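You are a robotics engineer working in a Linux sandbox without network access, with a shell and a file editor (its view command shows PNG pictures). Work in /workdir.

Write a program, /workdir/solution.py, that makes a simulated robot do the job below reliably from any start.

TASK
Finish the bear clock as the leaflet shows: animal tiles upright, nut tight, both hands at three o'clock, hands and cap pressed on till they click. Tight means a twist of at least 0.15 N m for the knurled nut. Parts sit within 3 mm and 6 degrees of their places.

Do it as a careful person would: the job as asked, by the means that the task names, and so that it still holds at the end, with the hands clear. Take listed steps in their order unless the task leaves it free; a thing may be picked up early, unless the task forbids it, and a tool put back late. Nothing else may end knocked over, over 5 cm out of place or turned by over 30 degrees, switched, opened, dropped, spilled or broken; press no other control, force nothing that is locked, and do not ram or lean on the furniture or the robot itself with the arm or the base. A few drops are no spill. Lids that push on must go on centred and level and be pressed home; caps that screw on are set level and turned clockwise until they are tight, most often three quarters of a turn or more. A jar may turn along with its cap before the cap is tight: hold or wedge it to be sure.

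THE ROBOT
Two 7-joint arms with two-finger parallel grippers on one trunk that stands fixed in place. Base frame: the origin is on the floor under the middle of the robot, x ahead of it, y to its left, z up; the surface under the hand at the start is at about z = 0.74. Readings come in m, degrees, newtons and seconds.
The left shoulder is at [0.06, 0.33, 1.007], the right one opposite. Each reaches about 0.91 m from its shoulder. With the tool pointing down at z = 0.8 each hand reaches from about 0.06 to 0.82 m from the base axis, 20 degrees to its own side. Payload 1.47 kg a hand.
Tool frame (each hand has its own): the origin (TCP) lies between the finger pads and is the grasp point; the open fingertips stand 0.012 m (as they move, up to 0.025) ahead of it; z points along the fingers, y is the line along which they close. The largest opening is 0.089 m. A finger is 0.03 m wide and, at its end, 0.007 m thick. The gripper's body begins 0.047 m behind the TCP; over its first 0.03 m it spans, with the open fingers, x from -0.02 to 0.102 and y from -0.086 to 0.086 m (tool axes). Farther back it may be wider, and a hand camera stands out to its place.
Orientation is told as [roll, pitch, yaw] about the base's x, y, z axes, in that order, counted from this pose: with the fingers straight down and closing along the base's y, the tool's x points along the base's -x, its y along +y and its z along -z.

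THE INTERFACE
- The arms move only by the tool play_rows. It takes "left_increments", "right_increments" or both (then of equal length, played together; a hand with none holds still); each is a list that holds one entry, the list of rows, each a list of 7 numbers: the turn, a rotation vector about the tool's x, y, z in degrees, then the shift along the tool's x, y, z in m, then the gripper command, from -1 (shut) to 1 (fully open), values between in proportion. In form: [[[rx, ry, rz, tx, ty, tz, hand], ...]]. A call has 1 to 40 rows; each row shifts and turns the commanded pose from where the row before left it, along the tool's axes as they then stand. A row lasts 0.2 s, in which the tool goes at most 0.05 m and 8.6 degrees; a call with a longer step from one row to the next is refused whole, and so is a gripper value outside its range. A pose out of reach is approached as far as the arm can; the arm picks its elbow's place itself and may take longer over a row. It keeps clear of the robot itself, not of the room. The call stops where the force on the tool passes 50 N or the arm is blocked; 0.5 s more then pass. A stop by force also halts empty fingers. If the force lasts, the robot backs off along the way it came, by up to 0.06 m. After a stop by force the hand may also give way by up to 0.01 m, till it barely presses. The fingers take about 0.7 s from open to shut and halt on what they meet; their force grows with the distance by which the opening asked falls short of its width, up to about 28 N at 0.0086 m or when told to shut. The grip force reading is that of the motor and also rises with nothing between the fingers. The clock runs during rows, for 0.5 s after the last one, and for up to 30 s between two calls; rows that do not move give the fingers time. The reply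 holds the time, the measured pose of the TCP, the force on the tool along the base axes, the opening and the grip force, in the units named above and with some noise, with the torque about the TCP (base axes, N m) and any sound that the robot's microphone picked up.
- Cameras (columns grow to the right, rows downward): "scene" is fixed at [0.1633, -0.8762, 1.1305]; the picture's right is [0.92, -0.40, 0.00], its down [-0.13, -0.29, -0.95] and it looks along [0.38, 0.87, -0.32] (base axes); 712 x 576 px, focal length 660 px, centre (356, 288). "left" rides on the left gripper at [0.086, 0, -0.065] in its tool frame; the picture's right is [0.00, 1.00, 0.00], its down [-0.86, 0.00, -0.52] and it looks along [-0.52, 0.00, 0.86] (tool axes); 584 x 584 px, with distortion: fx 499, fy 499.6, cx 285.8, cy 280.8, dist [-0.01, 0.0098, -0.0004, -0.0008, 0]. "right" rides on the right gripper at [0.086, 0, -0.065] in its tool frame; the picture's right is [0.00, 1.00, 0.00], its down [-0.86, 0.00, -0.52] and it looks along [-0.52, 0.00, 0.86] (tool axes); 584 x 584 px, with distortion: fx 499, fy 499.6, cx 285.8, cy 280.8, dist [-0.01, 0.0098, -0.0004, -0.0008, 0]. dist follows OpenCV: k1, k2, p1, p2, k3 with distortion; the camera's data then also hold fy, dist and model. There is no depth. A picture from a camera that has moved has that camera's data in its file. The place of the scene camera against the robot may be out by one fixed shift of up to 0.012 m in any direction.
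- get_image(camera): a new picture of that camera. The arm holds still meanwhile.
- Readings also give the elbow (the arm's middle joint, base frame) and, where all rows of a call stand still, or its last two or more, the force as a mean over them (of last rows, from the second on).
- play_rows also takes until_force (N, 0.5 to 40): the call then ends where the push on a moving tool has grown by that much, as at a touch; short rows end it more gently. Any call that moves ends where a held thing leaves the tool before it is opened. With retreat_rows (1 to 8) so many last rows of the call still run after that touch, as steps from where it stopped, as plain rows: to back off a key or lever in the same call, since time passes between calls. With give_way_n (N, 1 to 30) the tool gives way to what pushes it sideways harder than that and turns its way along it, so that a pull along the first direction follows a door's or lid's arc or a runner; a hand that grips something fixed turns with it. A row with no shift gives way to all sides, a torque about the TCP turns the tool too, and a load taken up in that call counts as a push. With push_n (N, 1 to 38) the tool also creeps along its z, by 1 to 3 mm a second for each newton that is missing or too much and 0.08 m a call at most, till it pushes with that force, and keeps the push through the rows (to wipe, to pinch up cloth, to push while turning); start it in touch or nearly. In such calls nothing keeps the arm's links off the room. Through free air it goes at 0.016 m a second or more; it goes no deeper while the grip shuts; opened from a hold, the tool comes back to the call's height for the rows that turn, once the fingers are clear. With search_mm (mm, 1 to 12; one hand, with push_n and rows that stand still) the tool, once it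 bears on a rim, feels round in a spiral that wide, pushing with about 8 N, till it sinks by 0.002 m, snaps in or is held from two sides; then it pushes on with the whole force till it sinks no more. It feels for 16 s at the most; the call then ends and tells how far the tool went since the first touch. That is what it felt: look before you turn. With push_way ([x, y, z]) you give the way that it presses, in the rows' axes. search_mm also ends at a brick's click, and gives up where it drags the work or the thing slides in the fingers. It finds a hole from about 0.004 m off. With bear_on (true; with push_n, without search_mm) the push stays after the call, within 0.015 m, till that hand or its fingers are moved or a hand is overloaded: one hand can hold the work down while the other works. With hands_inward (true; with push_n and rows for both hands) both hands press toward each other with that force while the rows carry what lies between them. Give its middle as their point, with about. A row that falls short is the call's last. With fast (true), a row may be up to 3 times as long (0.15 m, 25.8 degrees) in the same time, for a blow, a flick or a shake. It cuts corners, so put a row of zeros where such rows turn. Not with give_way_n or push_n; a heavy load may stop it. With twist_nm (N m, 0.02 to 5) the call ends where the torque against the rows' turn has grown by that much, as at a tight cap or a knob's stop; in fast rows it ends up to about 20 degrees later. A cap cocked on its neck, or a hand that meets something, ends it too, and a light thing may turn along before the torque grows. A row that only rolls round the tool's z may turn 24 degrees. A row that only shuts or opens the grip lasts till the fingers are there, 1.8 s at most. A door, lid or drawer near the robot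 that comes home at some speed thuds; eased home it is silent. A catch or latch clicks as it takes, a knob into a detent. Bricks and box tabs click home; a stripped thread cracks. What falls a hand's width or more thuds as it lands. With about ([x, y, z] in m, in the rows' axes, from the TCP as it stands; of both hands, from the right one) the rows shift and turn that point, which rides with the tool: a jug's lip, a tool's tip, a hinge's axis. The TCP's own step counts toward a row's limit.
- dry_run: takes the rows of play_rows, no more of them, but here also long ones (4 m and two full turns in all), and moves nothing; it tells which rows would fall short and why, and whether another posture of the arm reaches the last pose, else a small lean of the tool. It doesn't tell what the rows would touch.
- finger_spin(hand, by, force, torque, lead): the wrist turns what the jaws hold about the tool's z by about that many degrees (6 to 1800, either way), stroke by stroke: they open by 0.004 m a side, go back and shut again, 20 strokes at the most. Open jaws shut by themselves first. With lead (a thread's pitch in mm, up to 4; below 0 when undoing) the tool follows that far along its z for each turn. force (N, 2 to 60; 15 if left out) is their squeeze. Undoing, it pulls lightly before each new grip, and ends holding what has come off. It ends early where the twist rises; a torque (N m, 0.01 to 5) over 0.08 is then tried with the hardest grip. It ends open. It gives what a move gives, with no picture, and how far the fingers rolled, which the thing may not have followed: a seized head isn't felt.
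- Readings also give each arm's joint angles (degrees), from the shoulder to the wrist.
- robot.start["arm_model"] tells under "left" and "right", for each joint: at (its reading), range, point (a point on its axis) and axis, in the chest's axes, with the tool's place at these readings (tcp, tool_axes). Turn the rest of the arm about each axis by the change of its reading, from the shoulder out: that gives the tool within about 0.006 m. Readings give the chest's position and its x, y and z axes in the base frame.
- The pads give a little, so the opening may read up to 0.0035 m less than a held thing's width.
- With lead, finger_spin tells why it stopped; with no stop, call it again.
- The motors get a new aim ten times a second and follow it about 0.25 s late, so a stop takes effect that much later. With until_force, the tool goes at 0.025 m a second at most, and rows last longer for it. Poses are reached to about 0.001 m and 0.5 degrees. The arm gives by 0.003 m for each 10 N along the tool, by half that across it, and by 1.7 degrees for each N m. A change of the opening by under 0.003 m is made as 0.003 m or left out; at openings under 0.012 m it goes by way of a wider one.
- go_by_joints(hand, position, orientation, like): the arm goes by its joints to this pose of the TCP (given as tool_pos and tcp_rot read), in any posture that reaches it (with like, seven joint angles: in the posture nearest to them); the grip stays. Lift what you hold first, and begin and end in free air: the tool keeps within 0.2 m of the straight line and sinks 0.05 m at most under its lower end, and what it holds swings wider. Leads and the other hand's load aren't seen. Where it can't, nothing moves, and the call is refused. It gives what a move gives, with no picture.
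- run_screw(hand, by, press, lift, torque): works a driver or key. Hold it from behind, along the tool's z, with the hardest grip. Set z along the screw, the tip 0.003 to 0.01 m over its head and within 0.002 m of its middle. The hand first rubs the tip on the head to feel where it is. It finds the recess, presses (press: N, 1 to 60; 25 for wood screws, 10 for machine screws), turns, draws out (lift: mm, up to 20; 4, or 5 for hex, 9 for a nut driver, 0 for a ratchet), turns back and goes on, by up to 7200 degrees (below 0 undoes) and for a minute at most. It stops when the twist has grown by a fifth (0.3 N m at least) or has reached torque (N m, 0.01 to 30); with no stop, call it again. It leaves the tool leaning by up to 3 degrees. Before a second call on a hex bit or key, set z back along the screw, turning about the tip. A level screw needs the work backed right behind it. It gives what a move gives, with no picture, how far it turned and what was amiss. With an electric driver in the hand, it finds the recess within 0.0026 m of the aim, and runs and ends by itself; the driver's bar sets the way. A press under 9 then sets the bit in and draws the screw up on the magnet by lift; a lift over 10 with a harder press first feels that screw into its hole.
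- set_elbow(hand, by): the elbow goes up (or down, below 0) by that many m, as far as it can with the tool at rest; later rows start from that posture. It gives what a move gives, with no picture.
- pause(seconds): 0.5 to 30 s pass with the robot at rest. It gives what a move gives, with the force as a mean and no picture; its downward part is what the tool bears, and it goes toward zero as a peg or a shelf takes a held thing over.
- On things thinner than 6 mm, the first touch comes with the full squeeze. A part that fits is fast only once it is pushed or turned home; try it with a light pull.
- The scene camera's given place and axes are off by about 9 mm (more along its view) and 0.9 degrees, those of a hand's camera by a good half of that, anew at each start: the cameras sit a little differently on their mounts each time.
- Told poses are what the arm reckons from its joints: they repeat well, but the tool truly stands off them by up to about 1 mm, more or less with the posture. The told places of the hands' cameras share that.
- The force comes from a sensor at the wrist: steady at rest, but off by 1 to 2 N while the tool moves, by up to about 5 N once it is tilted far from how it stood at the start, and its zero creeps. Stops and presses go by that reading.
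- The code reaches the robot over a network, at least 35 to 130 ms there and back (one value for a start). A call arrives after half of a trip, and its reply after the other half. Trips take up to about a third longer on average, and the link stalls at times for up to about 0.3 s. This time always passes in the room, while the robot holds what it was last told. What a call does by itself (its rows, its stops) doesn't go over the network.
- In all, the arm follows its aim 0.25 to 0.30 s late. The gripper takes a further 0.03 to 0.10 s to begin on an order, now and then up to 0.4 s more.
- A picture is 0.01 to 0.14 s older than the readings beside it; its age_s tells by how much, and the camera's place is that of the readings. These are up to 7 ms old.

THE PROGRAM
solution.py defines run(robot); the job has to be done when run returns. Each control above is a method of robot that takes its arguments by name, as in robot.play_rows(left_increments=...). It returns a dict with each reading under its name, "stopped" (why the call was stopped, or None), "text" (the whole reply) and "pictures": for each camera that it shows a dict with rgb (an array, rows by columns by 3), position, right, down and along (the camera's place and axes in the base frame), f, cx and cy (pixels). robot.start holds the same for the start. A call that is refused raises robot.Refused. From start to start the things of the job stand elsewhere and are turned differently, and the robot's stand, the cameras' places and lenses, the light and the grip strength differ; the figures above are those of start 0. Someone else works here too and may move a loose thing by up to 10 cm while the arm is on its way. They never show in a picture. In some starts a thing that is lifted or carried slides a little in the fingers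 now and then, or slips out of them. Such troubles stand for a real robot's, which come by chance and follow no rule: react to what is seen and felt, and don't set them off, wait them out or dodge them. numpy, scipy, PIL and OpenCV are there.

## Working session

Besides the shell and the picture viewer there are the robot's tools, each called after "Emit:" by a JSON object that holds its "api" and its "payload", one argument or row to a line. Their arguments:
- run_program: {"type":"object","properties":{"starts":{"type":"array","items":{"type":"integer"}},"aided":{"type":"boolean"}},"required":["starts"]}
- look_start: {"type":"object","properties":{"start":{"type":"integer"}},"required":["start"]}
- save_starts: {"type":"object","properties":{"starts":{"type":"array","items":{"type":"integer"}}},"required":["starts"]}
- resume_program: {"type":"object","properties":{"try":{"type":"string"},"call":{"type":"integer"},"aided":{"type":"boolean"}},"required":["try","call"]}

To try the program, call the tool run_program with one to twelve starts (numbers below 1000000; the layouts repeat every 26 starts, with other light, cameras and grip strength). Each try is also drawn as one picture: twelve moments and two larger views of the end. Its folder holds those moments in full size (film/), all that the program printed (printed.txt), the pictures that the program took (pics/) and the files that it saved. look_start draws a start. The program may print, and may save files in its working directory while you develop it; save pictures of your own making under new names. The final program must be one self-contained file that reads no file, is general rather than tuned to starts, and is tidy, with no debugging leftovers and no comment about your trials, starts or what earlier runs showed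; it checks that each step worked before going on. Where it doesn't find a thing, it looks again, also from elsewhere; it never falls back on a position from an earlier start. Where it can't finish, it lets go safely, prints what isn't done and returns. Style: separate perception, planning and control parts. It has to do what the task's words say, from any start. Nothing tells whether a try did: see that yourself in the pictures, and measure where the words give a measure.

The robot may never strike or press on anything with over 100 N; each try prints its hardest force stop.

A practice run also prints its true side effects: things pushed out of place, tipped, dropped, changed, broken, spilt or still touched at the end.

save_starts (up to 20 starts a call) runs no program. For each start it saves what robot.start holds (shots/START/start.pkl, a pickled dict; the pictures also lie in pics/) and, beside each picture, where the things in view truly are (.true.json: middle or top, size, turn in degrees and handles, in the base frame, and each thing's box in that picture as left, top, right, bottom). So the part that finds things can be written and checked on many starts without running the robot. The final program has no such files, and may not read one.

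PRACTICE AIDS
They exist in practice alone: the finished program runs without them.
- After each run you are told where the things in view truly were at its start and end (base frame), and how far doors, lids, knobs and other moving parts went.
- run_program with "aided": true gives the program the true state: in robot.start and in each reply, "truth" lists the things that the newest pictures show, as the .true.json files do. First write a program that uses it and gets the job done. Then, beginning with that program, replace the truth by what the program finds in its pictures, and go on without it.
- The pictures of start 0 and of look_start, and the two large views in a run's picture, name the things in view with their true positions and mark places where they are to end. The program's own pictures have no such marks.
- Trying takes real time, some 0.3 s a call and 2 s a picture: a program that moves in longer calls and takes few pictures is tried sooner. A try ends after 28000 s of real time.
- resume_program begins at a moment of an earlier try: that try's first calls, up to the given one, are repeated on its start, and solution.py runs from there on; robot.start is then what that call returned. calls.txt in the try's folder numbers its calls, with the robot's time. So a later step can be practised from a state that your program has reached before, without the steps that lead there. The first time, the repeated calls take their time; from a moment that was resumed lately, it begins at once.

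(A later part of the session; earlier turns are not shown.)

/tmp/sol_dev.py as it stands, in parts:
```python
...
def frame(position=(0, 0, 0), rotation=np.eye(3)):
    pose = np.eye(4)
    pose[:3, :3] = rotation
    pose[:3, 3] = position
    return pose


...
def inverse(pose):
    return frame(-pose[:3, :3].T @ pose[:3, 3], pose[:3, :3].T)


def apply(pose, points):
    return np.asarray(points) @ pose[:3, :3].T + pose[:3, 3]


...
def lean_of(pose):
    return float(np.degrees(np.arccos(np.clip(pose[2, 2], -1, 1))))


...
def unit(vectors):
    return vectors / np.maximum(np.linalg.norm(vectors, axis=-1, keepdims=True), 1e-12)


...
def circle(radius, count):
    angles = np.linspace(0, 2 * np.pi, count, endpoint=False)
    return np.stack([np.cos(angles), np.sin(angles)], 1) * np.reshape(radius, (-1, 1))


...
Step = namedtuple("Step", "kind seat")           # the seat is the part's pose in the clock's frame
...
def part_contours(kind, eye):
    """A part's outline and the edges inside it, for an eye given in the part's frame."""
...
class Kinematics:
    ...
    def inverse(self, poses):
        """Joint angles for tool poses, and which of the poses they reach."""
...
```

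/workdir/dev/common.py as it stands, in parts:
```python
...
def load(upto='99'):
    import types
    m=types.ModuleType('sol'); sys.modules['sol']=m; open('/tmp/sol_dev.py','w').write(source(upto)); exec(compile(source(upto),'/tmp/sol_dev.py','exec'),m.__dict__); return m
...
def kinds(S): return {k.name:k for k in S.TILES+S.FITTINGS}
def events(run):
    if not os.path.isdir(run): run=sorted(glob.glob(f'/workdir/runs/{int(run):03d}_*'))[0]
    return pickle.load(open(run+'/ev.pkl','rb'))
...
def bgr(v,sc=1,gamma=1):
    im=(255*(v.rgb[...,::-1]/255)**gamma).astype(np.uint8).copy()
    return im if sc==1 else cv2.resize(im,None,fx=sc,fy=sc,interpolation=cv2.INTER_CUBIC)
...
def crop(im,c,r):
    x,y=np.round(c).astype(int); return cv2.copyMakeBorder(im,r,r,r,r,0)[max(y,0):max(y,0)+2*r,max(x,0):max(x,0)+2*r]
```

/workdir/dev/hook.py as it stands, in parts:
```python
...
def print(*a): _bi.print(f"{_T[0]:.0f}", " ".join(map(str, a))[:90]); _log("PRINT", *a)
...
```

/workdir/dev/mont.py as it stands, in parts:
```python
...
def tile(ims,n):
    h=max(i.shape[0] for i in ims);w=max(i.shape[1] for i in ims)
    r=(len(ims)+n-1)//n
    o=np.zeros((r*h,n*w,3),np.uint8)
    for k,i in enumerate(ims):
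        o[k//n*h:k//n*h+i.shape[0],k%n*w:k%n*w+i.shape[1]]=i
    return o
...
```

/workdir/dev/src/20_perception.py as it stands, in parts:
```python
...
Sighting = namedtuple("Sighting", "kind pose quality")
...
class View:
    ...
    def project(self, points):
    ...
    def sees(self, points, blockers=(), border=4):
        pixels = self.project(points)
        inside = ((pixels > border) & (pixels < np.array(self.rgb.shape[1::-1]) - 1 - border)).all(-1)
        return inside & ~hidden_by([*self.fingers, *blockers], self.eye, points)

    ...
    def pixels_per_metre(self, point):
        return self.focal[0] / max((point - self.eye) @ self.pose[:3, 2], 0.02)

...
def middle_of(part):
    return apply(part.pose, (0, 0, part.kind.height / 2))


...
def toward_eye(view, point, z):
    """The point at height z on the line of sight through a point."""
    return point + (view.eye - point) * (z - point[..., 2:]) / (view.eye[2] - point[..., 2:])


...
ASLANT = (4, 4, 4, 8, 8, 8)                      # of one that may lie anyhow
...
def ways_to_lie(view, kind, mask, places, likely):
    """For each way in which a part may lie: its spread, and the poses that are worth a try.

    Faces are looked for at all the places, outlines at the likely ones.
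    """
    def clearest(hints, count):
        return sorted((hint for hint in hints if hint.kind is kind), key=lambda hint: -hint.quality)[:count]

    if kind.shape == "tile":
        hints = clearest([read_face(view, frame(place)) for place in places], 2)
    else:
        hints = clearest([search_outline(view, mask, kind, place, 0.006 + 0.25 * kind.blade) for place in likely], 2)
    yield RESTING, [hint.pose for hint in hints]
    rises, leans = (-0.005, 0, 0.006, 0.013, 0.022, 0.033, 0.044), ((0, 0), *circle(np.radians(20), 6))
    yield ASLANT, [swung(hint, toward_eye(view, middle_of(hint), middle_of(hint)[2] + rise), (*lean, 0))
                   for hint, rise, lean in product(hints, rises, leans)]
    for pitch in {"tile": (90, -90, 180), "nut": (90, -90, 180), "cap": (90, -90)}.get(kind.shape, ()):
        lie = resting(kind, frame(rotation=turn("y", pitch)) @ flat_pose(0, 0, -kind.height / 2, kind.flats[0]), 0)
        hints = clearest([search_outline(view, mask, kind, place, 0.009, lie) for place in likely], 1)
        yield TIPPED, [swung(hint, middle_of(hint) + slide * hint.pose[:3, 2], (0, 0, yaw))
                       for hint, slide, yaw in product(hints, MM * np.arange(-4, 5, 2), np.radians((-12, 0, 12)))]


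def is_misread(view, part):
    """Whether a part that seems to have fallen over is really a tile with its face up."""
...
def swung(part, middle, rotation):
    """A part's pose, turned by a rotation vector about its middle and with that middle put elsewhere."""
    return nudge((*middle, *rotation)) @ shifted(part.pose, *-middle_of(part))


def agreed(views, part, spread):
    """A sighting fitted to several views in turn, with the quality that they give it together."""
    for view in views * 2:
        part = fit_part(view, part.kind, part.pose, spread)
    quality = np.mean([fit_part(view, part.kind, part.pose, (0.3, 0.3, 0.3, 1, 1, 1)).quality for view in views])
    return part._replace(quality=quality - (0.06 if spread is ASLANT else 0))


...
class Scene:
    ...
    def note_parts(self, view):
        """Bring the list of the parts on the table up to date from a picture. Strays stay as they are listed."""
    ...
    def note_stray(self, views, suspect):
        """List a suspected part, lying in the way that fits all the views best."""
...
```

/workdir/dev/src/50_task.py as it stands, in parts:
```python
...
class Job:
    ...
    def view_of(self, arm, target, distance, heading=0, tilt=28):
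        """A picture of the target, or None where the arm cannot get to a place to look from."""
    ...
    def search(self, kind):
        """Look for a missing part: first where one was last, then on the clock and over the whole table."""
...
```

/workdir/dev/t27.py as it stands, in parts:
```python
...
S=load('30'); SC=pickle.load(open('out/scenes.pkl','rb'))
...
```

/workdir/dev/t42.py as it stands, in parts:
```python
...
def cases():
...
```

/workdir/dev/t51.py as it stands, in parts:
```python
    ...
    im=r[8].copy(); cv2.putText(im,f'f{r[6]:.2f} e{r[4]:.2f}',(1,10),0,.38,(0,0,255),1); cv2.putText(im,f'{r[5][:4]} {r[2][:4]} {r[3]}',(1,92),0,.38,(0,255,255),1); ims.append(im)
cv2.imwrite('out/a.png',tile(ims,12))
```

Emit:
{"api": "run_program", "payload": {
  "starts": [3,45,14,2037,40,43]
}}

```text
start 3: the program ran to its end; ended at 841 s after 370 calls; force stops 0; side effects: none; picture: runs/054_start3/film.png
truly, at the start (base frame, m): cow hour tile middle [0.502, 0.13, 0.747], turned -157.0 degrees; flower tile middle [0.503, -0.276, 0.747], turned 141.0 degrees; flower tile middle [0.372, 0.091, 0.747], turned 180.0 degrees; hen hour tile middle [0.575, -0.352, 0.747], turned 163.0 degrees; flower tile middle [0.668, 0.137, 0.747], turned -8.0 degrees; piglet hour tile middle [0.644, -0.217, 0.747], turned -172.0 degrees; flower tile middle [0.564, 0.136, 0.747], turned -153.0 degrees; flower tile middle [0.621, -0.288, 0.747], turned -79.0 degrees; panda hour tile middle [0.728, 0.172, 0.747], turned 101.0 degrees; flower tile middle [0.804, -0.242, 0.747], turned -41.0 degrees; flower tile middle [0.762, 0.253, 0.747], turned -67.0 degrees; flower tile middle [0.709, -0.249, 0.747], turned -97.0 degrees; rosette middle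 [0.627, 0.398, 0.744], turned -64.0 degrees; knurled nut middle [0.579, 0.269, 0.746], turned 91.0 degrees; short clock hand middle [0.437, -0.374, 0.745], turned -61.0 degrees; long clock hand middle [0.678, -0.486, 0.745], turned 156.0 degrees
truly, at the end (base frame, m): cow hour tile middle [0.633, -0.147, 0.772], turned -90.0 degrees; flower tile middle [0.503, -0.276, 0.747], turned 141.0 degrees; flower tile middle [0.372, 0.091, 0.747], turned 180.0 degrees; hen hour tile middle [0.738, -0.042, 0.772], turned -90.0 degrees; flower tile middle [0.668, 0.137, 0.747], turned -8.0 degrees; piglet hour tile middle [0.528, -0.042, 0.772], turned -90.0 degrees; flower tile middle [0.564, 0.136, 0.747], turned -153.0 degrees; flower tile middle [0.686, -0.132, 0.772], turned -180.0 degrees; panda hour tile middle [0.633, 0.063, 0.772], turned -90.0 degrees; flower tile middle [0.724, -0.094, 0.772], turned -90.0 degrees; flower tile middle [0.762, 0.253, 0.747], turned -67.0 degrees; flower tile middle [0.709, -0.249, 0.747], turned -97.0 degrees; rosette middle [0.632, -0.042, 0.774], turned -90.0 degrees; knurled nut middle [0.633, -0.042, 0.785], turned 131.0 degrees; short clock hand middle [0.437, -0.374, 0.745], turned -61.0 degrees; long clock hand middle [0.678, -0.486, 0.745], turned 156.0 degrees
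98 dropped knurled nut
115   stray lean 0 q 0.94 z 776
295 knurled nut DONE
314 dropped panda tile
337   stray lean 90 q 0.79 z 785
394 panda tile DONE
414 dropped cow tile
438   stray lean 0 q 0.79 z 777
464 cow tile DONE
482 dropped hen tile
504   stray lean 89 q 0.7 z 785
562 hen tile DONE
578 dropped piglet tile
602   stray lean 89 q 0.62 z 784
660 piglet tile DONE
676 dropped pink flower tile
697   stray lean 89 q 0.75 z 785
748 pink flower tile DONE
765 dropped yellow flower tile
788   stray lean 89 q 0.84 z 784
838 yellow flower tile DONE
841 Not done: blue flower tile, green flower tile, pink flower tile, yellow flower tile, blue 
sim time 840.6 calls 370

start 45: the program ran to its end; ended at 1988 s after 855 calls; force stops 0; side effects: none; picture: runs/054_start45/film.png
truly, at the start (base frame, m): cow hour tile middle [0.651, 0.107, 0.747], turned -174.0 degrees; flower tile middle [0.545, -0.283, 0.747], turned -45.0 degrees; flower tile middle [0.603, 0.096, 0.747], turned -99.0 degrees; hen hour tile middle [0.535, -0.36, 0.747], turned 50.0 degrees; flower tile middle [0.787, 0.176, 0.747], turned -92.0 degrees; piglet hour tile middle [0.693, -0.276, 0.747], turned 101.0 degrees; flower tile middle [0.571, 0.156, 0.747], turned -72.0 degrees; flower tile middle [0.638, -0.349, 0.747], turned 86.0 degrees; panda hour tile middle [0.718, 0.176, 0.747], turned -139.0 degrees; flower tile middle [0.771, -0.266, 0.747], turned -49.0 degrees; flower tile middle [0.91, 0.206, 0.747], turned -148.0 degrees; flower tile middle [0.845, -0.332, 0.747], turned -68.0 degrees; rosette middle [0.506, 0.201, 0.744], turned -64.0 degrees; knurled nut middle [0.712, 0.325, 0.746], turned -134.0 degrees; short clock hand middle [0.481, -0.429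, 0.745], turned -10.0 degrees; long clock hand middle [0.666, -0.477, 0.745], turned -40.0 degrees
truly, at the end (base frame, m): cow hour tile middle [0.714, -0.055, 0.784], turned 92.0 degrees; flower tile middle [0.545, -0.283, 0.747], turned -45.0 degrees; flower tile middle [0.603, 0.096, 0.747], turned -99.0 degrees; hen hour tile middle [0.68, -0.034, 0.784], turned 46.0 degrees; flower tile middle [0.787, 0.176, 0.747], turned -92.0 degrees; piglet hour tile middle [0.577, -0.092, 0.772], turned -90.0 degrees; flower tile middle [0.571, 0.156, 0.747], turned -72.0 degrees; flower tile middle [0.735, -0.182, 0.772], turned -90.0 degrees; panda hour tile middle [0.727, -0.009, 0.783], turned 0.0 degrees; flower tile middle [0.774, -0.144, 0.772], turned 90.0 degrees; flower tile middle [0.91, 0.206, 0.747], turned -148.0 degrees; flower tile middle [0.845, -0.332, 0.747], turned -68.0 degrees; rosette middle [0.683, -0.091, 0.774], turned -90.0 degrees; knurled nut middle [0.683, -0.092, 0.785], turned 75.0 degrees; short clock hand middle [0.481, -0.429, 0.745], turned -10.0 degrees; long clock hand middle [0.666, -0.477, 0.745], turned -40.0 degrees
785
706 panda tile: it no longer lies as it did
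731   stray lean 91 q 0.54 z 784
731   clearing True
748 panda tile: it no longer lies as it did
772   stray lean 92 q 0.56 z 785
772 panda tile FAILED
803 dropped cow tile
826   stray lean 88 q 0.62 z 785
841 cow tile: it no longer lies as it did
864   stray lean 93 q 0.55 z 784
876 cow tile: it no longer lies as it did
900   stray lean 93 q 0.55 z 784
909 cow tile: it no longer lies as it did
931   stray lean 92 q 0.54 z 784
941 cow tile: it no longer lies as it did
964   stray lean 90 q 0.53 z 785
964   clearing True
979 cow tile: it no longer lies as it did
1001   stray lean 95 q 0.56 z 784
1011 cow tile: it no longer lies as it did
1033   stray lean 92 q 0.56 z 784
1044 cow tile: it no longer lies as it did
1066   stray lean 89 q 0.54 z 784
1079 cow tile: it no longer lies as it did
1104   stray lean 94 q 0.55 z 785
1114 cow tile: it no longer lies as it did
1138   stray lean 91 q 0.54 z 784
1153 cow tile: it no longer lies as it did
1178   stray lean 88 q 0.64 z 785
1178 cow tile FAILED
1206 dropped hen tile
1226   stray lean 89 q 0.53 z 785
1226   clearing True
1239 hen tile: it no longer lies as it did
1263   stray lean 90 q 0.55 z 784
1276 hen tile: it no longer lies as it did
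1299   stray lean 88 q 0.58 z 785
1312 hen tile: it no longer lies as it did
1334   stray lean 91 q 0.53 z 784
1334   clearing True
1347 hen tile: it no longer lies as it did
1370   stray lean 91 q 0.69 z 785
1378 hen tile: it no longer lies as it did
1401   stray lean 91 q 0.54 z 785
1401   clearing True
1413 hen tile: it no longer lies as it did
1437   stray lean 93 q 0.63 z 784
1445 hen tile: it no longer lies as it did
1468   stray lean 90 q 0.54 z 784
1468   clearing True
1481 hen tile: it no longer lies as it did
1505   stray lean 94 q 0.57 z 784
1512 hen tile: it no longer lies as it did
1538   stray lean 95 q 0.55 z 785
1546 hen tile: it no longer lies as it did
1568   stray lean 92 q 0.52 z 784
1568 hen tile FAILED
1591 dropped piglet tile
1616   stray lean 88 q 0.85 z 785
1655   stray lean 86 q 0.53 z 754
1655   clearing True
1706 piglet tile DONE
1728 dropped pink flower tile
1750   stray lean 91 q 0.89 z 784
1807 pink flower tile DONE
1823 dropped yellow flower tile
1846   stray lean 90 q 0.84 z 785
1886   stray lean 179 q 0.98 z 748
1931   stray lean 91 q 0.97 z 755
1985 yellow flower tile DONE
1988 Not done: panda tile, cow tile, hen tile, blue flower tile, green flower tile, pink flower
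sim time 1988.0 calls 855

start 14: the program ran to its end; ended at 966 s after 418 calls; force stops 0; side effects: none; picture: runs/054_start14/film.png
truly, at the start (base frame, m): cow hour tile middle [0.482, 0.13, 0.747], turned -75.0 degrees; flower tile middle [0.439, -0.08, 0.747], turned -41.0 degrees; flower tile middle [0.453, 0.24, 0.747], turned -63.0 degrees; hen hour tile middle [0.484, -0.255, 0.747], turned -160.0 degrees; flower tile middle [0.568, 0.161, 0.747], turned 151.0 degrees; piglet hour tile middle [0.544, -0.231, 0.747], turned -80.0 degrees; flower tile middle [0.613, 0.25, 0.747], turned 168.0 degrees; flower tile middle [0.634, -0.276, 0.747], turned -68.0 degrees; panda hour tile middle [0.639, 0.154, 0.747], turned -161.0 degrees; flower tile middle [0.686, -0.212, 0.747], turned -22.0 degrees; flower tile middle [0.725, 0.149, 0.747], turned -88.0 degrees; flower tile middle [0.747, -0.3, 0.747], turned 179.0 degrees; rosette middle [0.628, 0.401, 0.744], turned 8.0 degrees; knurled nut middle [0.703, 0.283, 0.746], turned -33.0 degrees; short clock hand middle [0.489, -0.39, 0.745], turned -71.0 degrees; long clock hand middle [0.562, -0.384, 0.745], turned 127.0 degrees
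truly, at the end (base frame, m): cow hour tile middle [0.632, -0.146, 0.772], turned -90.0 degrees; flower tile middle [0.439, -0.08, 0.747], turned -41.0 degrees; flower tile middle [0.724, 0.244, 0.747], turned 164.0 degrees; hen hour tile middle [0.737, -0.041, 0.772], turned -90.0 degrees; flower tile middle [0.524, -0.248, 0.747], turned -165.0 degrees; piglet hour tile middle [0.528, -0.041, 0.772], turned -89.0 degrees; flower tile middle [0.613, 0.25, 0.747], turned 168.0 degrees; flower tile middle [0.685, -0.132, 0.772], turned -90.0 degrees; panda hour tile middle [0.633, 0.064, 0.772], turned -90.0 degrees; flower tile middle [0.723, -0.093, 0.772], turned -1.0 degrees; flower tile middle [0.725, 0.149, 0.747], turned -88.0 degrees; flower tile middle [0.747, -0.3, 0.747], turned 179.0 degrees; rosette middle [0.631, -0.041, 0.774], turned -45.0 degrees; knurled nut middle [0.632, -0.041, 0.785], turned -114.0 degrees; short clock hand middle [0.489, -0.39, 0.745], turned -71.0 degrees; long clock hand middle [0.562, -0.384, 0.745], turned 127.0 degrees
101 knurled nut the fingers closed to 0 mm
116   stray lean 0 q 0.84 z 746
307 knurled nut DONE
326 dropped panda tile
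349   stray lean 92 q 0.65 z 784
407 panda tile DONE
426 dropped cow tile
449   stray lean 89 q 0.61 z 785
449   clearing True
501   stray lean 89 q 0.95 z 755
550 cow tile DONE
564 dropped hen tile
586   stray lean 0 q 0.89 z 777
615 hen tile DONE
630 dropped piglet tile
652   stray lean 88 q 0.67 z 785
652   clearing True
698   stray lean 89 q 0.66 z 755
743 piglet tile DONE
759 dropped pink flower tile
780   stray lean 91 q 0.79 z 784
834 pink flower tile DONE
853 dropped yellow flower tile
874   stray lean 91 q 0.86 z 784
874   clearing True
917   stray lean 91 q 0.84 z 755
963 yellow flower tile DONE
966 Not done: blue flower tile, green flower tile, pink flower tile, yellow flower tile, blue 
sim time 965.7 calls 418

start 2037: the program ran to its end; ended at 992 s after 435 calls; force stops 0; side effects: none; picture: runs/054_start2037/film.png
truly, at the start (base frame, m): cow hour tile middle [0.549, 0.156, 0.747], turned 105.0 degrees; flower tile middle [0.411, 0.179, 0.747], turned 43.0 degrees; hen hour tile middle [0.565, -0.278, 0.747], turned 29.0 degrees; flower tile middle [0.637, 0.131, 0.747], turned -86.0 degrees; piglet hour tile middle [0.57, -0.223, 0.747], turned -28.0 degrees; flower tile middle [0.463, 0.094, 0.747], turned -173.0 degrees; flower tile middle [0.638, -0.26, 0.747], turned -111.0 degrees; panda hour tile middle [0.658, 0.195, 0.747], turned 104.0 degrees; flower tile middle [0.743, -0.253, 0.747], turned -26.0 degrees; flower tile middle [0.686, 0.136, 0.747], turned -22.0 degrees; flower tile middle [0.727, -0.308, 0.747], turned -125.0 degrees; rosette middle [0.6, 0.275, 0.744], turned -63.0 degrees; knurled nut middle [0.58, 0.351, 0.746], turned -13.0 degrees; short clock hand middle [0.616, -0.408, 0.745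], turned -147.0 degrees; long clock hand middle [0.722, -0.383, 0.745], turned -48.0 degrees; centre cap middle [0.759, 0.139, 0.746], turned 166.0 degrees
truly, at the end (base frame, m): cow hour tile middle [0.634, -0.147, 0.772], turned -90.0 degrees; flower tile middle [0.469, -0.22, 0.747], turned -103.0 degrees; flower tile middle [0.545, -0.247, 0.747], turned -150.0 degrees; hen hour tile middle [0.739, -0.042, 0.772], turned -90.0 degrees; flower tile middle [0.637, 0.131, 0.747], turned -86.0 degrees; piglet hour tile middle [0.528, -0.043, 0.772], turned -90.0 degrees; flower tile middle [0.463, 0.094, 0.747], turned -173.0 degrees; flower tile middle [0.686, -0.133, 0.772], turned -90.0 degrees; panda hour tile middle [0.633, 0.063, 0.772], turned -90.0 degrees; flower tile middle [0.724, -0.095, 0.772], turned 0.0 degrees; flower tile middle [0.686, 0.136, 0.747], turned -22.0 degrees; flower tile middle [0.727, -0.308, 0.747], turned -125.0 degrees; rosette middle [0.634, -0.042, 0.774], turned -90.0 degrees; knurled nut middle [0.633, -0.042, 0.785], turned -139.0 degrees; short clock hand middle [0.616, -0.408, 0.745], turned -147.0 degrees; long clock hand middle [0.722, -0.383, 0.745], turned -48.0 degrees
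64 rosette: it no longer lies as it did
113 dropped knurled nut
129   stray lean 0 q 0.94 z 776
311 knurled nut DONE
330 dropped panda tile
353   stray lean 91 q 0.82 z 785
412 panda tile DONE
429 dropped cow tile
481   stray lean 91 q 0.78 z 784
481   clearing True
530   stray lean 91 q 0.89 z 755
591 cow tile DONE
610 dropped hen tile
632   stray lean 91 q 0.69 z 784
688 hen tile DONE
703 dropped piglet tile
724   stray lean 89 q 0.75 z 784
724   clearing True
771   stray lean 88 q 0.93 z 755
821 piglet tile DONE
836 dropped pink flower tile
857   stray lean 89 q 0.89 z 784
908 pink flower tile DONE
925 dropped yellow flower tile
946   stray lean 89 q 0.88 z 784
989 yellow flower tile DONE
992 Not done: blue flower tile, green flower tile, pink flower tile, yellow flower tile, blue 
sim time 991.8 calls 435

start 40: the program ran to its end; ended at 857 s after 376 calls; force stops 0; side effects: none; picture: runs/054_start40/film.png
truly, at the start (base frame, m): cow hour tile middle [0.482, 0.13, 0.747], turned -75.0 degrees; flower tile middle [0.439, -0.08, 0.747], turned -41.0 degrees; flower tile middle [0.453, 0.24, 0.747], turned -63.0 degrees; hen hour tile middle [0.484, -0.255, 0.747], turned -160.0 degrees; flower tile middle [0.568, 0.161, 0.747], turned 151.0 degrees; piglet hour tile middle [0.544, -0.231, 0.747], turned -80.0 degrees; flower tile middle [0.613, 0.25, 0.747], turned 168.0 degrees; flower tile middle [0.634, -0.276, 0.747], turned -68.0 degrees; panda hour tile middle [0.639, 0.154, 0.747], turned -161.0 degrees; flower tile middle [0.686, -0.212, 0.747], turned -22.0 degrees; flower tile middle [0.725, 0.149, 0.747], turned -88.0 degrees; flower tile middle [0.747, -0.3, 0.747], turned 179.0 degrees; rosette middle [0.628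, 0.401, 0.744], turned 8.0 degrees; knurled nut middle [0.703, 0.283, 0.746], turned -33.0 degrees; short clock hand middle [0.489, -0.39, 0.745], turned -71.0 degrees; long clock hand middle [0.562, -0.384, 0.745], turned 127.0 degrees
truly, at the end (base frame, m): cow hour tile middle [0.633, -0.146, 0.772], turned -90.0 degrees; flower tile middle [0.439, -0.08, 0.747], turned -41.0 degrees; flower tile middle [0.684, -0.348, 0.747], turned 90.0 degrees; hen hour tile middle [0.739, -0.041, 0.772], turned -90.0 degrees; flower tile middle [0.568, 0.161, 0.747], turned 151.0 degrees; piglet hour tile middle [0.528, -0.04, 0.772], turned -90.0 degrees; flower tile middle [0.613, 0.25, 0.747], turned 168.0 degrees; flower tile middle [0.686, -0.131, 0.772], turned -90.0 degrees; panda hour tile middle [0.634, 0.065, 0.772], turned -90.0 degrees; flower tile middle [0.724, -0.093, 0.772], turned 0.0 degrees; flower tile middle [0.725, 0.149, 0.747], turned -88.0 degrees; flower tile middle [0.747, -0.3, 0.747], turned 179.0 degrees; rosette middle [0.633, -0.042, 0.774], turned -45.0 degrees; knurled nut middle [0.633, -0.041, 0.785], turned -115.0 degrees; short clock hand middle [0.489, -0.39, 0.745], turned -71.0 degrees; long clock hand middle [0.562, -0.384, 0.745], turned 127.0 degrees
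104 dropped knurled nut
122   stray lean 0 q 0.9 z 776
304 knurled nut DONE
321 dropped panda tile
343   stray lean 88 q 0.73 z 784
343   clearing True
398   stray lean 89 q 0.89 z 755
448 panda tile DONE
466 dropped cow tile
490   stray lean 0 q 0.88 z 777
515 cow tile DONE
530 dropped hen tile
553   stray lean 91 q 0.75 z 785
606 hen tile DONE
621 dropped piglet tile
643   stray lean 88 q 0.55 z 784
698 piglet tile DONE
718 dropped pink flower tile
738   stray lean 88 q 0.54 z 785
738   clearing True
784   stray lean 89 q 0.87 z 755
831 pink flower tile DONE
835 yellow flower tile it no longer lies as it did
854 yellow flower tile DONE
857 Not done: blue flower tile, green flower tile, pink flower tile, yellow flower tile, blue 
sim time 857.2 calls 376

start 43: the program ran to its end; ended at 957 s after 422 calls; force stops 0; side effects: none; picture: runs/054_start43/film.png
truly, at the start (base frame, m): cow hour tile middle [0.523, 0.169, 0.747], turned 8.0 degrees; flower tile middle [0.503, -0.249, 0.747], turned -93.0 degrees; flower tile middle [0.429, 0.24, 0.747], turned -159.0 degrees; hen hour tile middle [0.566, -0.368, 0.747], turned -111.0 degrees; flower tile middle [0.574, 0.132, 0.747], turned -95.0 degrees; piglet hour tile middle [0.642, -0.224, 0.747], turned -96.0 degrees; flower tile middle [0.565, 0.225, 0.747], turned 127.0 degrees; flower tile middle [0.667, -0.283, 0.747], turned -68.0 degrees; panda hour tile middle [0.623, 0.205, 0.747], turned -144.0 degrees; flower tile middle [0.784, -0.265, 0.747], turned -85.0 degrees; flower tile middle [0.711, 0.181, 0.747], turned -66.0 degrees; flower tile middle [0.888, -0.252, 0.747], turned 118.0 degrees; rosette middle [0.79, 0.401, 0.744], turned -162.0 degrees; knurled nut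 middle [0.559, 0.284, 0.746], turned 35.0 degrees; short clock hand middle [0.515, -0.466, 0.745], turned -172.0 degrees; long clock hand middle [0.691, -0.455, 0.745], turned 157.0 degrees
truly, at the end (base frame, m): cow hour tile middle [0.633, -0.147, 0.772], turned -90.0 degrees; flower tile middle [0.503, -0.249, 0.747], turned -93.0 degrees; flower tile middle [0.662, 0.249, 0.747], turned 90.0 degrees; hen hour tile middle [0.738, -0.041, 0.772], turned -90.0 degrees; flower tile middle [0.686, -0.132, 0.772], turned -180.0 degrees; piglet hour tile middle [0.529, -0.042, 0.772], turned -90.0 degrees; flower tile middle [0.565, 0.225, 0.747], turned 127.0 degrees; flower tile middle [0.667, -0.283, 0.747], turned -68.0 degrees; panda hour tile middle [0.633, 0.063, 0.772], turned -90.0 degrees; flower tile middle [0.724, -0.094, 0.772], turned -90.0 degrees; flower tile middle [0.711, 0.181, 0.747], turned -66.0 degrees; flower tile middle [0.888, -0.252, 0.747], turned 118.0 degrees; rosette middle [0.634, -0.042, 0.774], turned 180.0 degrees; knurled nut middle [0.633, -0.041, 0.785], turned 5.0 degrees; short clock hand middle [0.515, -0.466, 0.745], turned -172.0 degrees; long clock hand middle [0.691, -0.455, 0.745], turned 157.0 degrees
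95 knurled nut it slipped out of the fingers
110   stray lean 178 q 0.8 z 747
154   stray lean 91 q 0.82 z 753
190   stray lean 0 q 0.89 z 746
357 knurled nut DONE
376 dropped panda tile
399   stray lean 91 q 0.72 z 784
460 panda tile DONE
476 dropped cow tile
498   stray lean 91 q 0.84 z 785
563 cow tile DONE
585 dropped hen tile
606   stray lean 90 q 0.8 z 784
606   clearing True
653   stray lean 89 q 0.83 z 755
709 hen tile DONE
727 dropped piglet tile
750   stray lean 90 q 0.65 z 785
803 piglet tile DONE
822 dropped pink flower tile
843   stray lean 91 q 0.76 z 785
898 pink flower tile DONE
916 dropped yellow flower tile
935   stray lean 0 q 0.95 z 777
955 yellow flower tile DONE
957 Not done: blue flower tile, green flower tile, pink flower tile, yellow flower tile, blue 
sim time 957.3 calls 422
```

```bash
cd /workdir; grep -c leant runs/054_*/log.txt; grep -n "STRAY\|DROPPED\|PRINT\|PLAN\|suspect" runs/054_start45/log.txt | sed -n 8,60p | cut -c1-200; cat > dev/t56.py <<'EOF'
from t27 import *
K=kinds(S); run=sys.argv[1]; D=events(run); ims=[]
P=np.array(eval(sys.argv[4]))
for i in range(int(sys.argv[2]),int(sys.argv[3])):
    e=D['ev'][i]; v=view_of(S,D,i)
    if not v.sees(P[None])[0]: continue
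    r=int(.04*v.pixels_per_metre(P)); sc=3; im=bgr(v,sc); c=v.project(P)*sc
    raw=cv2.resize(crop(im,c,r*sc),(200,200),interpolation=cv2.INTER_AREA)
    for f in e['fits']:
        if f[0]=='part':
            k=K[f[1]]; c2=S.part_contours(k,S.apply(S.inverse(f[2]),v.eye))[0]
            for u in v.project(S.apply(f[2],c2.points)): cv2.circle(im,tuple(np.round((u+.5)*sc-.5).astype(int)),2,(0,0,255),-1)
    im=cv2.resize(crop(im,c,r*sc),(200,200),interpolation=cv2.INTER_AREA); cv2.putText(raw,f'{i} {e["arm"][0]}',(2,14),0,.5,(0,0,255),1); ims+=[raw,im]
cv2.imwrite('out/a.png',tile(ims,6))
EOF
grep -n "picture" runs/054_start45/log.txt | awk '{t=$0; sub(/^[0-9]+: */,"",t); if (t+0>320 && t+0<420) print}' | cut -c1-50
```

```text
runs/054_start14/log.txt:0
runs/054_start2037/log.txt:0
runs/054_start3/log.txt:0
runs/054_start40/log.txt:0
runs/054_start43/log.txt:0
runs/054_start45/log.txt:0
126: 316.6 PRINT knurled nut DONE
140: 340.2 DROPPED panda tile [721.33 -23.24 796.32] [-0.    0.94  0.34] 0.626690385138693
141: 340.2 PRINT dropped panda tile
150: 347.1    suspect panda tile (array([730.67, -10.33, 784.66]), 90, 0.58) 7.2s
157: 362.9 STRAY panda tile [728.74  -7.94 784.78] 93 0.57
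158: 362.9 PRINT   stray lean 93 q 0.57 z 785
159: 362.9 PLAN panda tile False ('left', array([728.69,  -0.96]), 'tilt', 67, 'cost', np.float64(1.85)) 0.3s
163: 378.2 PRINT panda tile: it no longer lies as it did
173: 387.4    suspect panda tile (array([728.68,  -8.8 , 784.61]), 92, 0.74) 7.5s
180: 404.2 STRAY panda tile [730.78  -9.65 784.52] 88 0.6
181: 404.2 PRINT   stray lean 88 q 0.6 z 785
182: 404.2 PLAN panda tile False ('right', array([730.71, -16.64]), 'tilt', 72, 'cost', np.float64(2.46)) 0.3s
187: 421.6 PRINT panda tile: it no longer lies as it did
197: 429.7    suspect panda tile (array([728.07, -10.95, 784.64]), 91, 0.64) 7.9s
204: 445.5 STRAY panda tile [729.02  -9.25 784.49] 92 0.51
205: 445.5 PRINT   stray lean 92 q 0.51 z 784
206: 445.5 PLAN panda tile False ('left', array([728.64,  -2.27]), 'tilt', 68, 'cost', np.float64(1.66)) 0.3s
211: 461.4 PRINT panda tile: it no longer lies as it did
221: 469.3    suspect panda tile (array([729.05,  -8.88, 784.61]), 93, 0.77) 8.2s
228: 486.1 STRAY panda tile [728.98  -8.22 784.82] 93 0.6
229: 486.1 PRINT   stray lean 93 q 0.6 z 785
230: 486.1 PLAN panda tile False ('left', array([728.97,  -1.23]), 'tilt', 67, 'cost', np.float64(1.92)) 0.3s
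234: 501.1 PRINT panda tile: it no longer lies as it did
244: 510.1    suspect panda tile (array([728.68,  -8.83, 784.6 ]), 92, 0.75) 7.2s
251: 526.4 STRAY panda tile [730.06  -8.88 784.71] 86 0.58
252: 526.4 PRINT   stray lean 86 q 0.58 z 785
253: 526.4 PLAN panda tile False ('left', array([729.97,  -1.89]), 'tilt', 74, 'cost', np.float64(1.96)) 0.3s
258: 542.6 PRINT panda tile: it no longer lies as it did
268: 550.7    suspect panda tile (array([728.26,  -8.79, 784.66]), 92, 0.71) 7.5s
275: 566.6 STRAY panda tile [730.04  -8.75 784.74] 87 0.54
276: 566.6 PRINT   stray lean 87 q 0.54 z 785
277: 566.6 PLAN panda tile False ('left', array([729.95,  -1.76]), 'tilt', 73, 'cost', np.float64(1.94)) 0.3s
282: 582.9 PRINT panda tile: it no longer lies as it did
292: 591.7    suspect panda tile (array([728.93,  -8.9 , 784.6 ]), 93, 0.76) 7.1s
299: 608.2 STRAY panda tile [729.89  -8.93 784.76] 86 0.55
300: 608.2 PRINT   stray lean 86 q 0.55 z 785
301: 608.2 PLAN panda tile False ('left', array([729.8 ,  -1.95]), 'tilt', 74, 'cost', np.float64(1.94)) 0.3s
306: 626.3 PRINT panda tile: it no longer lies as it did
316: 634.3    suspect panda tile (array([728.82,  -9.09, 784.61]), 93, 0.73) 7.4s
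323: 650.1 STRAY panda tile [728.71  -7.94 784.8 ] 93 0.62
324: 650.1 PRINT   stray lean 93 q 0.62 z 785
325: 650.1 PLAN panda tile False ('left', array([728.7 ,  -0.96]), 'tilt', 67, 'cost', np.float64(1.88)) 0.3s
329: 665.4 PRINT panda tile: it no longer lies as it did
339: 673.3    suspect panda tile (array([729.13, -11.14, 784.56]), 87, 0.79) 7.4s
346: 689.0 STRAY panda tile [730.76  -9.38 784.75] 87 0.63
347: 689.0 PRINT   stray lean 87 q 0.63 z 785
348: 689.0 PLAN panda tile False ('right', array([730.66, -16.37]), 'tilt', 73, 'cost', np.float64(2.44)) 0.3s
353: 706.2 PRINT panda tile: it no longer lies as it did
363: 715.1    suspect panda tile (array([730.1 , -11.56, 784.58]), 91, 0.69) 7.7s
370: 731.4 STRAY panda tile [729.28  -9.68 784.47] 91 0.54
371: 731.4 PRINT   stray lean 91 q 0.54 z 784
372: 731.4 PRINT   clearing True
373: 731.4 PLAN panda tile False ('right', array([729.39,  -2.68]), 'tilt', 71, 'cost', np.float64(1.44)) 2.4s
131: 327.4 #92 picture 26 left pose-aim [ 0.14  0.
145: 345.7 #103 picture 27 left pose-aim [-0.41  0
148: 347.1 #105 picture 28 left pose-aim [ 0.01  0
152: 357.6 #107 picture 29 left pose-aim [-0.04  0
154: 360.2 #109 picture 30 left pose-aim [-0.41 -0
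156: 362.9 #111 picture 31 left pose-aim [-0.18 -0
162: 378.2 #114 picture 32 left pose-aim [-0.39  0
168: 384.9 #119 picture 33 left pose-aim [-0.61  0
171: 387.4 #121 picture 34 left pose-aim [ 0.18  0
175: 398.2 #123 picture 35 left pose-aim [ 1.    0
177: 401.6 #125 picture 36 left pose-aim [-0.22  0
179: 404.2 #127 picture 37 left pose-aim [ 0.   -0
```

```bash
cd /workdir; python dev/t56.py runs/054_start45 27 42 "(.727,-.009,.783)"
```

```text
(no output)
```

View /workdir/out/a.png

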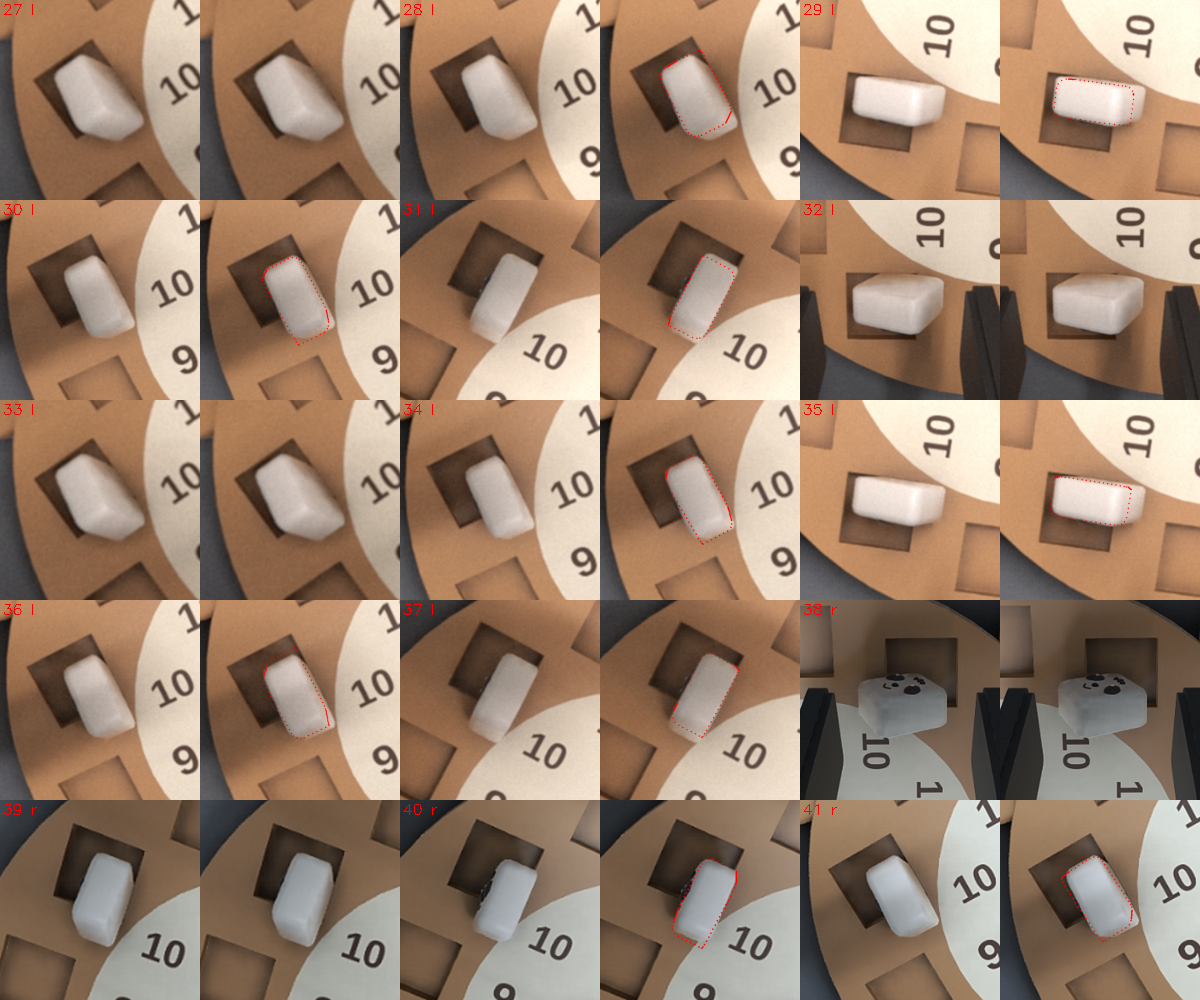

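```bash
cd /workdir; cp -r dev/src dev/src_bak10; cat > dev/t57.py <<'EOF'
# re-run note_stray on the recorded inspections
from t27 import *
import re
K=kinds(S); tag,part,pat=sys.argv[1],int(sys.argv[2]),sys.argv[3]; out={}; cases=[]
for run in sorted(glob.glob(pat)):
    L=open(run+'/log.txt').read().splitlines(); last=None; rep=0
    for n,l in enumerate(L):
        if ' STRAY ' not in l: continue
        j=max(k for k in range(n) if 'suspect' in L[k]); m=re.search(r'suspect (.*) \(array\(\[(.*)\]\)',L[j])
        if not m: continue
        idx=[int(x.split()[3]) for x in L[j:n] if ' picture ' in x]; first=[int(x.split()[3]) for x in L[:j] if ' picture ' in x][-1]
        p=np.array(list(map(float,m[2].split(','))))/1e3
        rep=rep+1 if last is not None and last[0]==m[1] and np.linalg.norm(last[1]-p)<.008 else 0
        last=(m[1],p)
        if rep<3: cases.append((run,float(l.split()[0]),m[1],p,first,idx,l))
DD={}
for run,t,name,p,first,idx,l in cases[part::2]:
    if run not in DD: DD={run:events(run)}
    D=DD[run]; e=D['ev'][first]; kind=K[name]
    sc=S.Scene(e['clock'],D['ev'][14]['clock'][:2,3],e['leaflet'],[],[S.Step(K[n],s) for n,s in e['done']])
    sc.note_parts(view_of(S,D,first)); sc.loose=[o for o in sc.loose if o.kind is not kind or kind.shape=='tile']
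    before=list(sc.loose); t0=time.time(); views=[view_of(S,D,i) for i in idx]
    sc.note_stray(views,S.Sighting(kind,S.frame(p-(0,0,kind.height/2)),1))
    r=sc.loose[-1] if sc.loose and not any(sc.loose[-1] is o for o in before) else None
    out[run,t]=(name,idx,r and r.pose,r and r.quality,time.time()-t0,p)
pickle.dump(out,open(f'out/stray_{tag}{part}.pkl','wb'))
EOF
time (OMP_NUM_THREADS=1 python dev/t57.py a 0 'runs/054_*' & OMP_NUM_THREADS=1 python dev/t57.py a 1 'runs/054_*'; wait)
```

```text
real	3m58.114s
user	7m24.612s
sys	0m3.176s
```

```bash
cd /workdir; python - <<'EOF'
def sub(p,a,b):
    s=open(p).read(); assert s.count(a)==1,(p,a,s.count(a)); open(p,'w').write(s.replace(a,b))
P='dev/src/20_perception.py'
sub(P,'''    if kind.shape == "tile":
        hints = clearest([read_face''','''    def aslant(hints, *rises):
        return [swung(hint, toward_eye(view, middle_of(hint), middle_of(hint)[2] + rise), (*lean, 0))
                for hint, rise, lean in product(hints, rises, ((0, 0), *circle(np.radians(20), 6)))]

    if kind.shape == "tile":
        hints = clearest([read_face''')
sub(P,'''    rises, leans = (-0.005, 0, 0.006, 0.013, 0.022, 0.033, 0.044), ((0, 0), *circle(np.radians(20), 6))
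    yield ASLANT, [swung(hint, toward_eye(view, middle_of(hint), middle_of(hint)[2] + rise), (*lean, 0))
                   for hint, rise, lean in product(hints, rises, leans)]
''','''    yield ASLANT, aslant(hints, -0.005, 0, 0.006, 0.013, 0.022, 0.033, 0.044)
''')
sub(P,'''np.radians((-12, 0, 12)))]
''','''np.radians((-12, 0, 12)))]
        if kind.shape == "tile":                                         # it may have sunk into a pocket, or lean
            yield ASLANT, aslant(hints, -0.005, 0)
''')
EOF
time (OMP_NUM_THREADS=1 python dev/t57.py b 0 'runs/054_*' & OMP_NUM_THREADS=1 python dev/t57.py b 1 'runs/054_*'; wait)
cat > dev/t58.py <<'EOF'
from t27 import *
K=kinds(S)
L=lambda t:{**pickle.load(open(f'out/stray_{t}0.pkl','rb')),**pickle.load(open(f'out/stray_{t}1.pkl','rb'))}
a,b=L(sys.argv[1]),L(sys.argv[2]); ims=[]; same=0; DD={}
for k in sorted(a):
    x,y=a[k],b[k]; kind=K[x[0]]
    if x[2] is None or y[2] is None: print(k,x[0],x[3],y[3]); continue
    px,py=(S.Sighting(kind,z[2],1) for z in (x,y)); d=np.linalg.norm(S.middle_of(px)-S.middle_of(py))*1e3
    top=np.degrees(np.arccos(np.clip(x[2][:3,2]@y[2][:3,2],-1,1))); roll=[round(np.degrees(np.arcsin(np.abs(z[2][2,:2]).min()))) for z in (x,y)]
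    if d<1 and top<4 and abs(roll[0]-roll[1])<4: same+=1; continue
    print(k[0][9:],k[1],x[0],f'q {x[3]:.2f}->{y[3]:.2f} d {d:.1f} top {top:.0f} lean {S.lean_of(x[2]):.0f}->{S.lean_of(y[2]):.0f} roll {roll} z {S.middle_of(py)[2]*1e3:.1f}')
    if k[0] not in DD: DD={k[0]:events(k[0])}
    for i in x[1][:3]:
        v=view_of(S,DD[k[0]],i); P=S.middle_of(py); r=int(.028*v.pixels_per_metre(P)); sc=3; im=bgr(v,sc)
        for pose,col in ((x[2],(0,0,255)),(y[2],(0,200,0))):
            for u in v.project(S.apply(pose,S.part_contours(kind,S.apply(S.inverse(pose),v.eye))[0].points)): cv2.circle(im,tuple(np.round((u+.5)*sc-.5).astype(int)),2,col,-1)
        im=cv2.resize(crop(im,v.project(P)*sc,r*sc),(135,135),interpolation=cv2.INTER_AREA); cv2.putText(im,f'{k[0][14:]} {k[1]:.0f}',(2,12),0,.4,(255,0,0),1); ims.append(im)
print('same',same,'time',np.mean([v[4] for v in a.values()]),np.mean([v[4] for v in b.values()]))
if ims: cv2.imwrite('out/a.png',tile(ims[:72],9))
EOF
python dev/t58.py a b
```

```text
start45 362.9 panda tile q 0.56->0.76 d 5.4 top 2 lean 88->90 roll [3, 21] z 789.3
start45 404.2 panda tile q 0.60->0.76 d 5.2 top 2 lean 88->90 roll [1, 22] z 789.1
start45 445.5 panda tile q 0.51->0.81 d 2.5 top 8 lean 93->89 roll [8, 27] z 782.8
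start45 826.0 cow tile q 0.65->0.78 d 4.3 top 1 lean 88->89 roll [2, 22] z 788.5
start45 864.4 cow tile q 0.53->0.89 d 2.7 top 8 lean 93->88 roll [10, 27] z 782.2
start45 899.6 cow tile q 0.54->0.85 d 3.3 top 179 lean 90->88 roll [8, 27] z 782.2
start45 1226.3 hen tile q 0.53->0.85 d 3.2 top 176 lean 89->89 roll [8, 27] z 782.2
start45 1263.4 hen tile q 0.55->0.87 d 3.6 top 178 lean 90->88 roll [7, 27] z 781.8
start45 1299.1 hen tile q 0.58->0.80 d 4.5 top 176 lean 86->90 roll [6, 22] z 788.9
start45 1655.0 piglet tile q 0.52->0.84 d 6.7 top 133 lean 86->141 roll [1, 1] z 753.3
same 50 time 6.689841175079346 6.084430412451426
real	3m27.902s
user	6m38.720s
sys	0m2.547s
```

View /workdir/out/a.png

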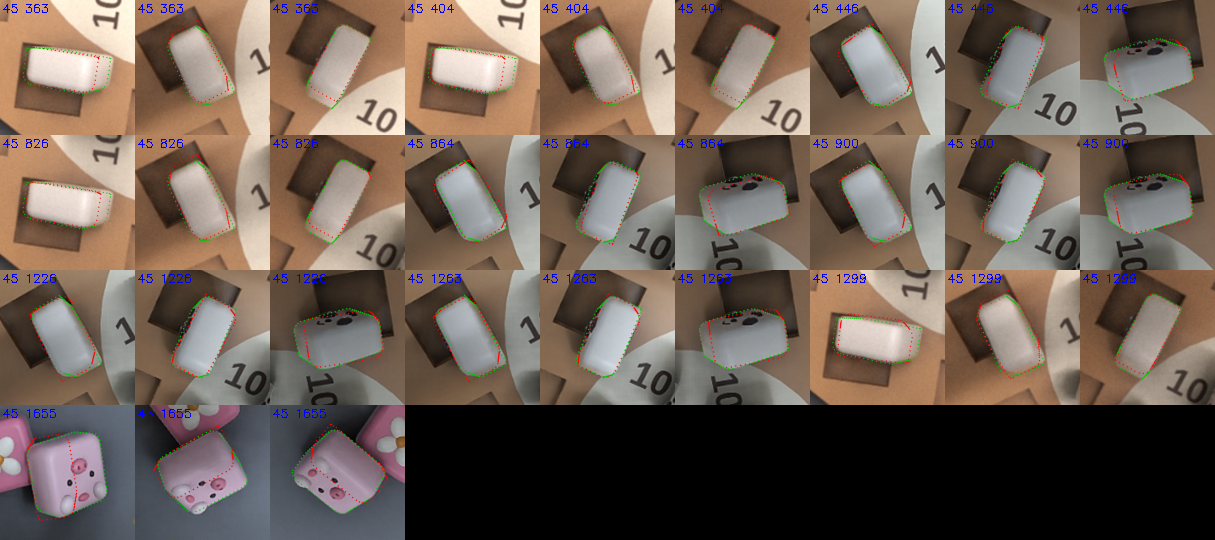

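```bash
cd /workdir; sed -i 's/    for view in views \* 2:/    for view in views * (6 if spread is ASLANT else 2):/' dev/src/20_perception.py; grep -n "for view in views \*" dev/src/20_perception.py; time (OMP_NUM_THREADS=1 python dev/t57.py c 0 'runs/054_*' & OMP_NUM_THREADS=1 python dev/t57.py c 1 'runs/054_*'; wait); python dev/t58.py a c
```

```text
518:    for view in views * (6 if spread is ASLANT else 2):
start45 362.9 panda tile q 0.56->0.76 d 5.4 top 2 lean 88->90 roll [3, 21] z 789.3
start45 404.2 panda tile q 0.60->0.76 d 5.2 top 2 lean 88->90 roll [1, 22] z 789.1
start45 445.5 panda tile q 0.51->0.81 d 2.5 top 8 lean 93->89 roll [8, 27] z 782.8
start45 826.0 cow tile q 0.65->0.78 d 4.3 top 1 lean 88->89 roll [2, 22] z 788.5
start45 864.4 cow tile q 0.53->0.89 d 2.7 top 8 lean 93->88 roll [10, 27] z 782.2
start45 899.6 cow tile q 0.54->0.85 d 3.3 top 179 lean 90->88 roll [8, 27] z 782.2
start45 1226.3 hen tile q 0.53->0.85 d 3.2 top 176 lean 89->89 roll [8, 27] z 782.2
start45 1263.4 hen tile q 0.55->0.87 d 3.6 top 178 lean 90->88 roll [7, 27] z 781.8
start45 1299.1 hen tile q 0.58->0.80 d 4.5 top 176 lean 86->90 roll [6, 22] z 788.9
start45 1655.0 piglet tile q 0.52->0.84 d 6.7 top 133 lean 86->141 roll [1, 1] z 753.3
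same 50 time 6.689841175079346 6.36916872660319
real	3m35.224s
user	6m54.513s
sys	0m2.860s
```

```bash
cd /workdir; sed -i 's/    for view in views \* (6 if spread is ASLANT else 2):/    for view in views * 2:/' dev/src/20_perception.py; cat > dev/t59.py <<'EOF'
from t27 import *
L=lambda t:{**pickle.load(open(f'out/stray_{t}0.pkl','rb')),**pickle.load(open(f'out/stray_{t}1.pkl','rb'))}
b=L('b'); run='runs/054_start45'; D=events(run)
true=S.Sighting(S.PANDA,b[run,445.5][2],1); wrong=S.Sighting(S.PANDA,b[run,362.9][2],1)
print(true.pose[:3,:3],wrong.pose[:3,:3],sep='\n')
for t in (362.9,404.2,826.0,445.5):
    views=[view_of(S,D,i) for i in b[run,t][1]]
    print(t,[np.round(S.unit(v.eye-S.middle_of(true)),2) for v in views])
    for p in (true,wrong):
        r=S.agreed(views,p,S.ASLANT); print('  ',round(r.quality,2),S.middle_of(r)*1e3,r.pose[2,:3],S.apply(r.pose,S.TILE_CLOUD)[:,2].min().round(4))
EOF
python dev/t59.py
```

```text
[[-0.45 -0.89  0.01]
 [ 0.02 -0.    1.  ]
 [-0.89  0.45  0.02]]
[[-0.36 -0.93  0.  ]
 [ 0.01  0.    1.  ]
 [-0.93  0.36  0.01]]
362.9 [array([-0.01, -0.1 ,  1.  ]), array([ 0.23, -0.15,  0.96]), array([0.12, 0.01, 0.99])]
   0.76 [728.46  -9.9  789.31] [-0.93  0.36  0.01] 0.7719
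   0.76 [728.46  -9.9  789.31] [-0.93  0.36  0.01] 0.7719
404.2 [array([-0.01, -0.1 ,  1.  ]), array([ 0.22, -0.15,  0.96]), array([0.11, 0.02, 0.99])]
   0.76 [728.38  -9.96 789.13] [-0.93  0.37  0.01] 0.7717
   0.76 [728.38  -9.96 789.13] [-0.93  0.37  0.01] 0.7717
826.0 [array([-0.  , -0.09,  1.  ]), array([ 0.23, -0.14,  0.96]), array([0.12, 0.02, 0.99])]
   0.78 [728.36  -9.7  788.54] [-0.93  0.38  0.01] 0.7711
   0.78 [728.36  -9.7  788.54] [-0.93  0.38  0.01] 0.7711
445.5 [array([ 0.24, -0.16,  0.96]), array([0.26, 0.1 , 0.96]), array([0.07, 0.27, 0.96])]
   0.81 [727.34 -10.77 782.79] [-0.89  0.45  0.02] 0.7649
   0.81 [727.34 -10.77 782.79] [-0.89  0.45  0.02] 0.7648
```

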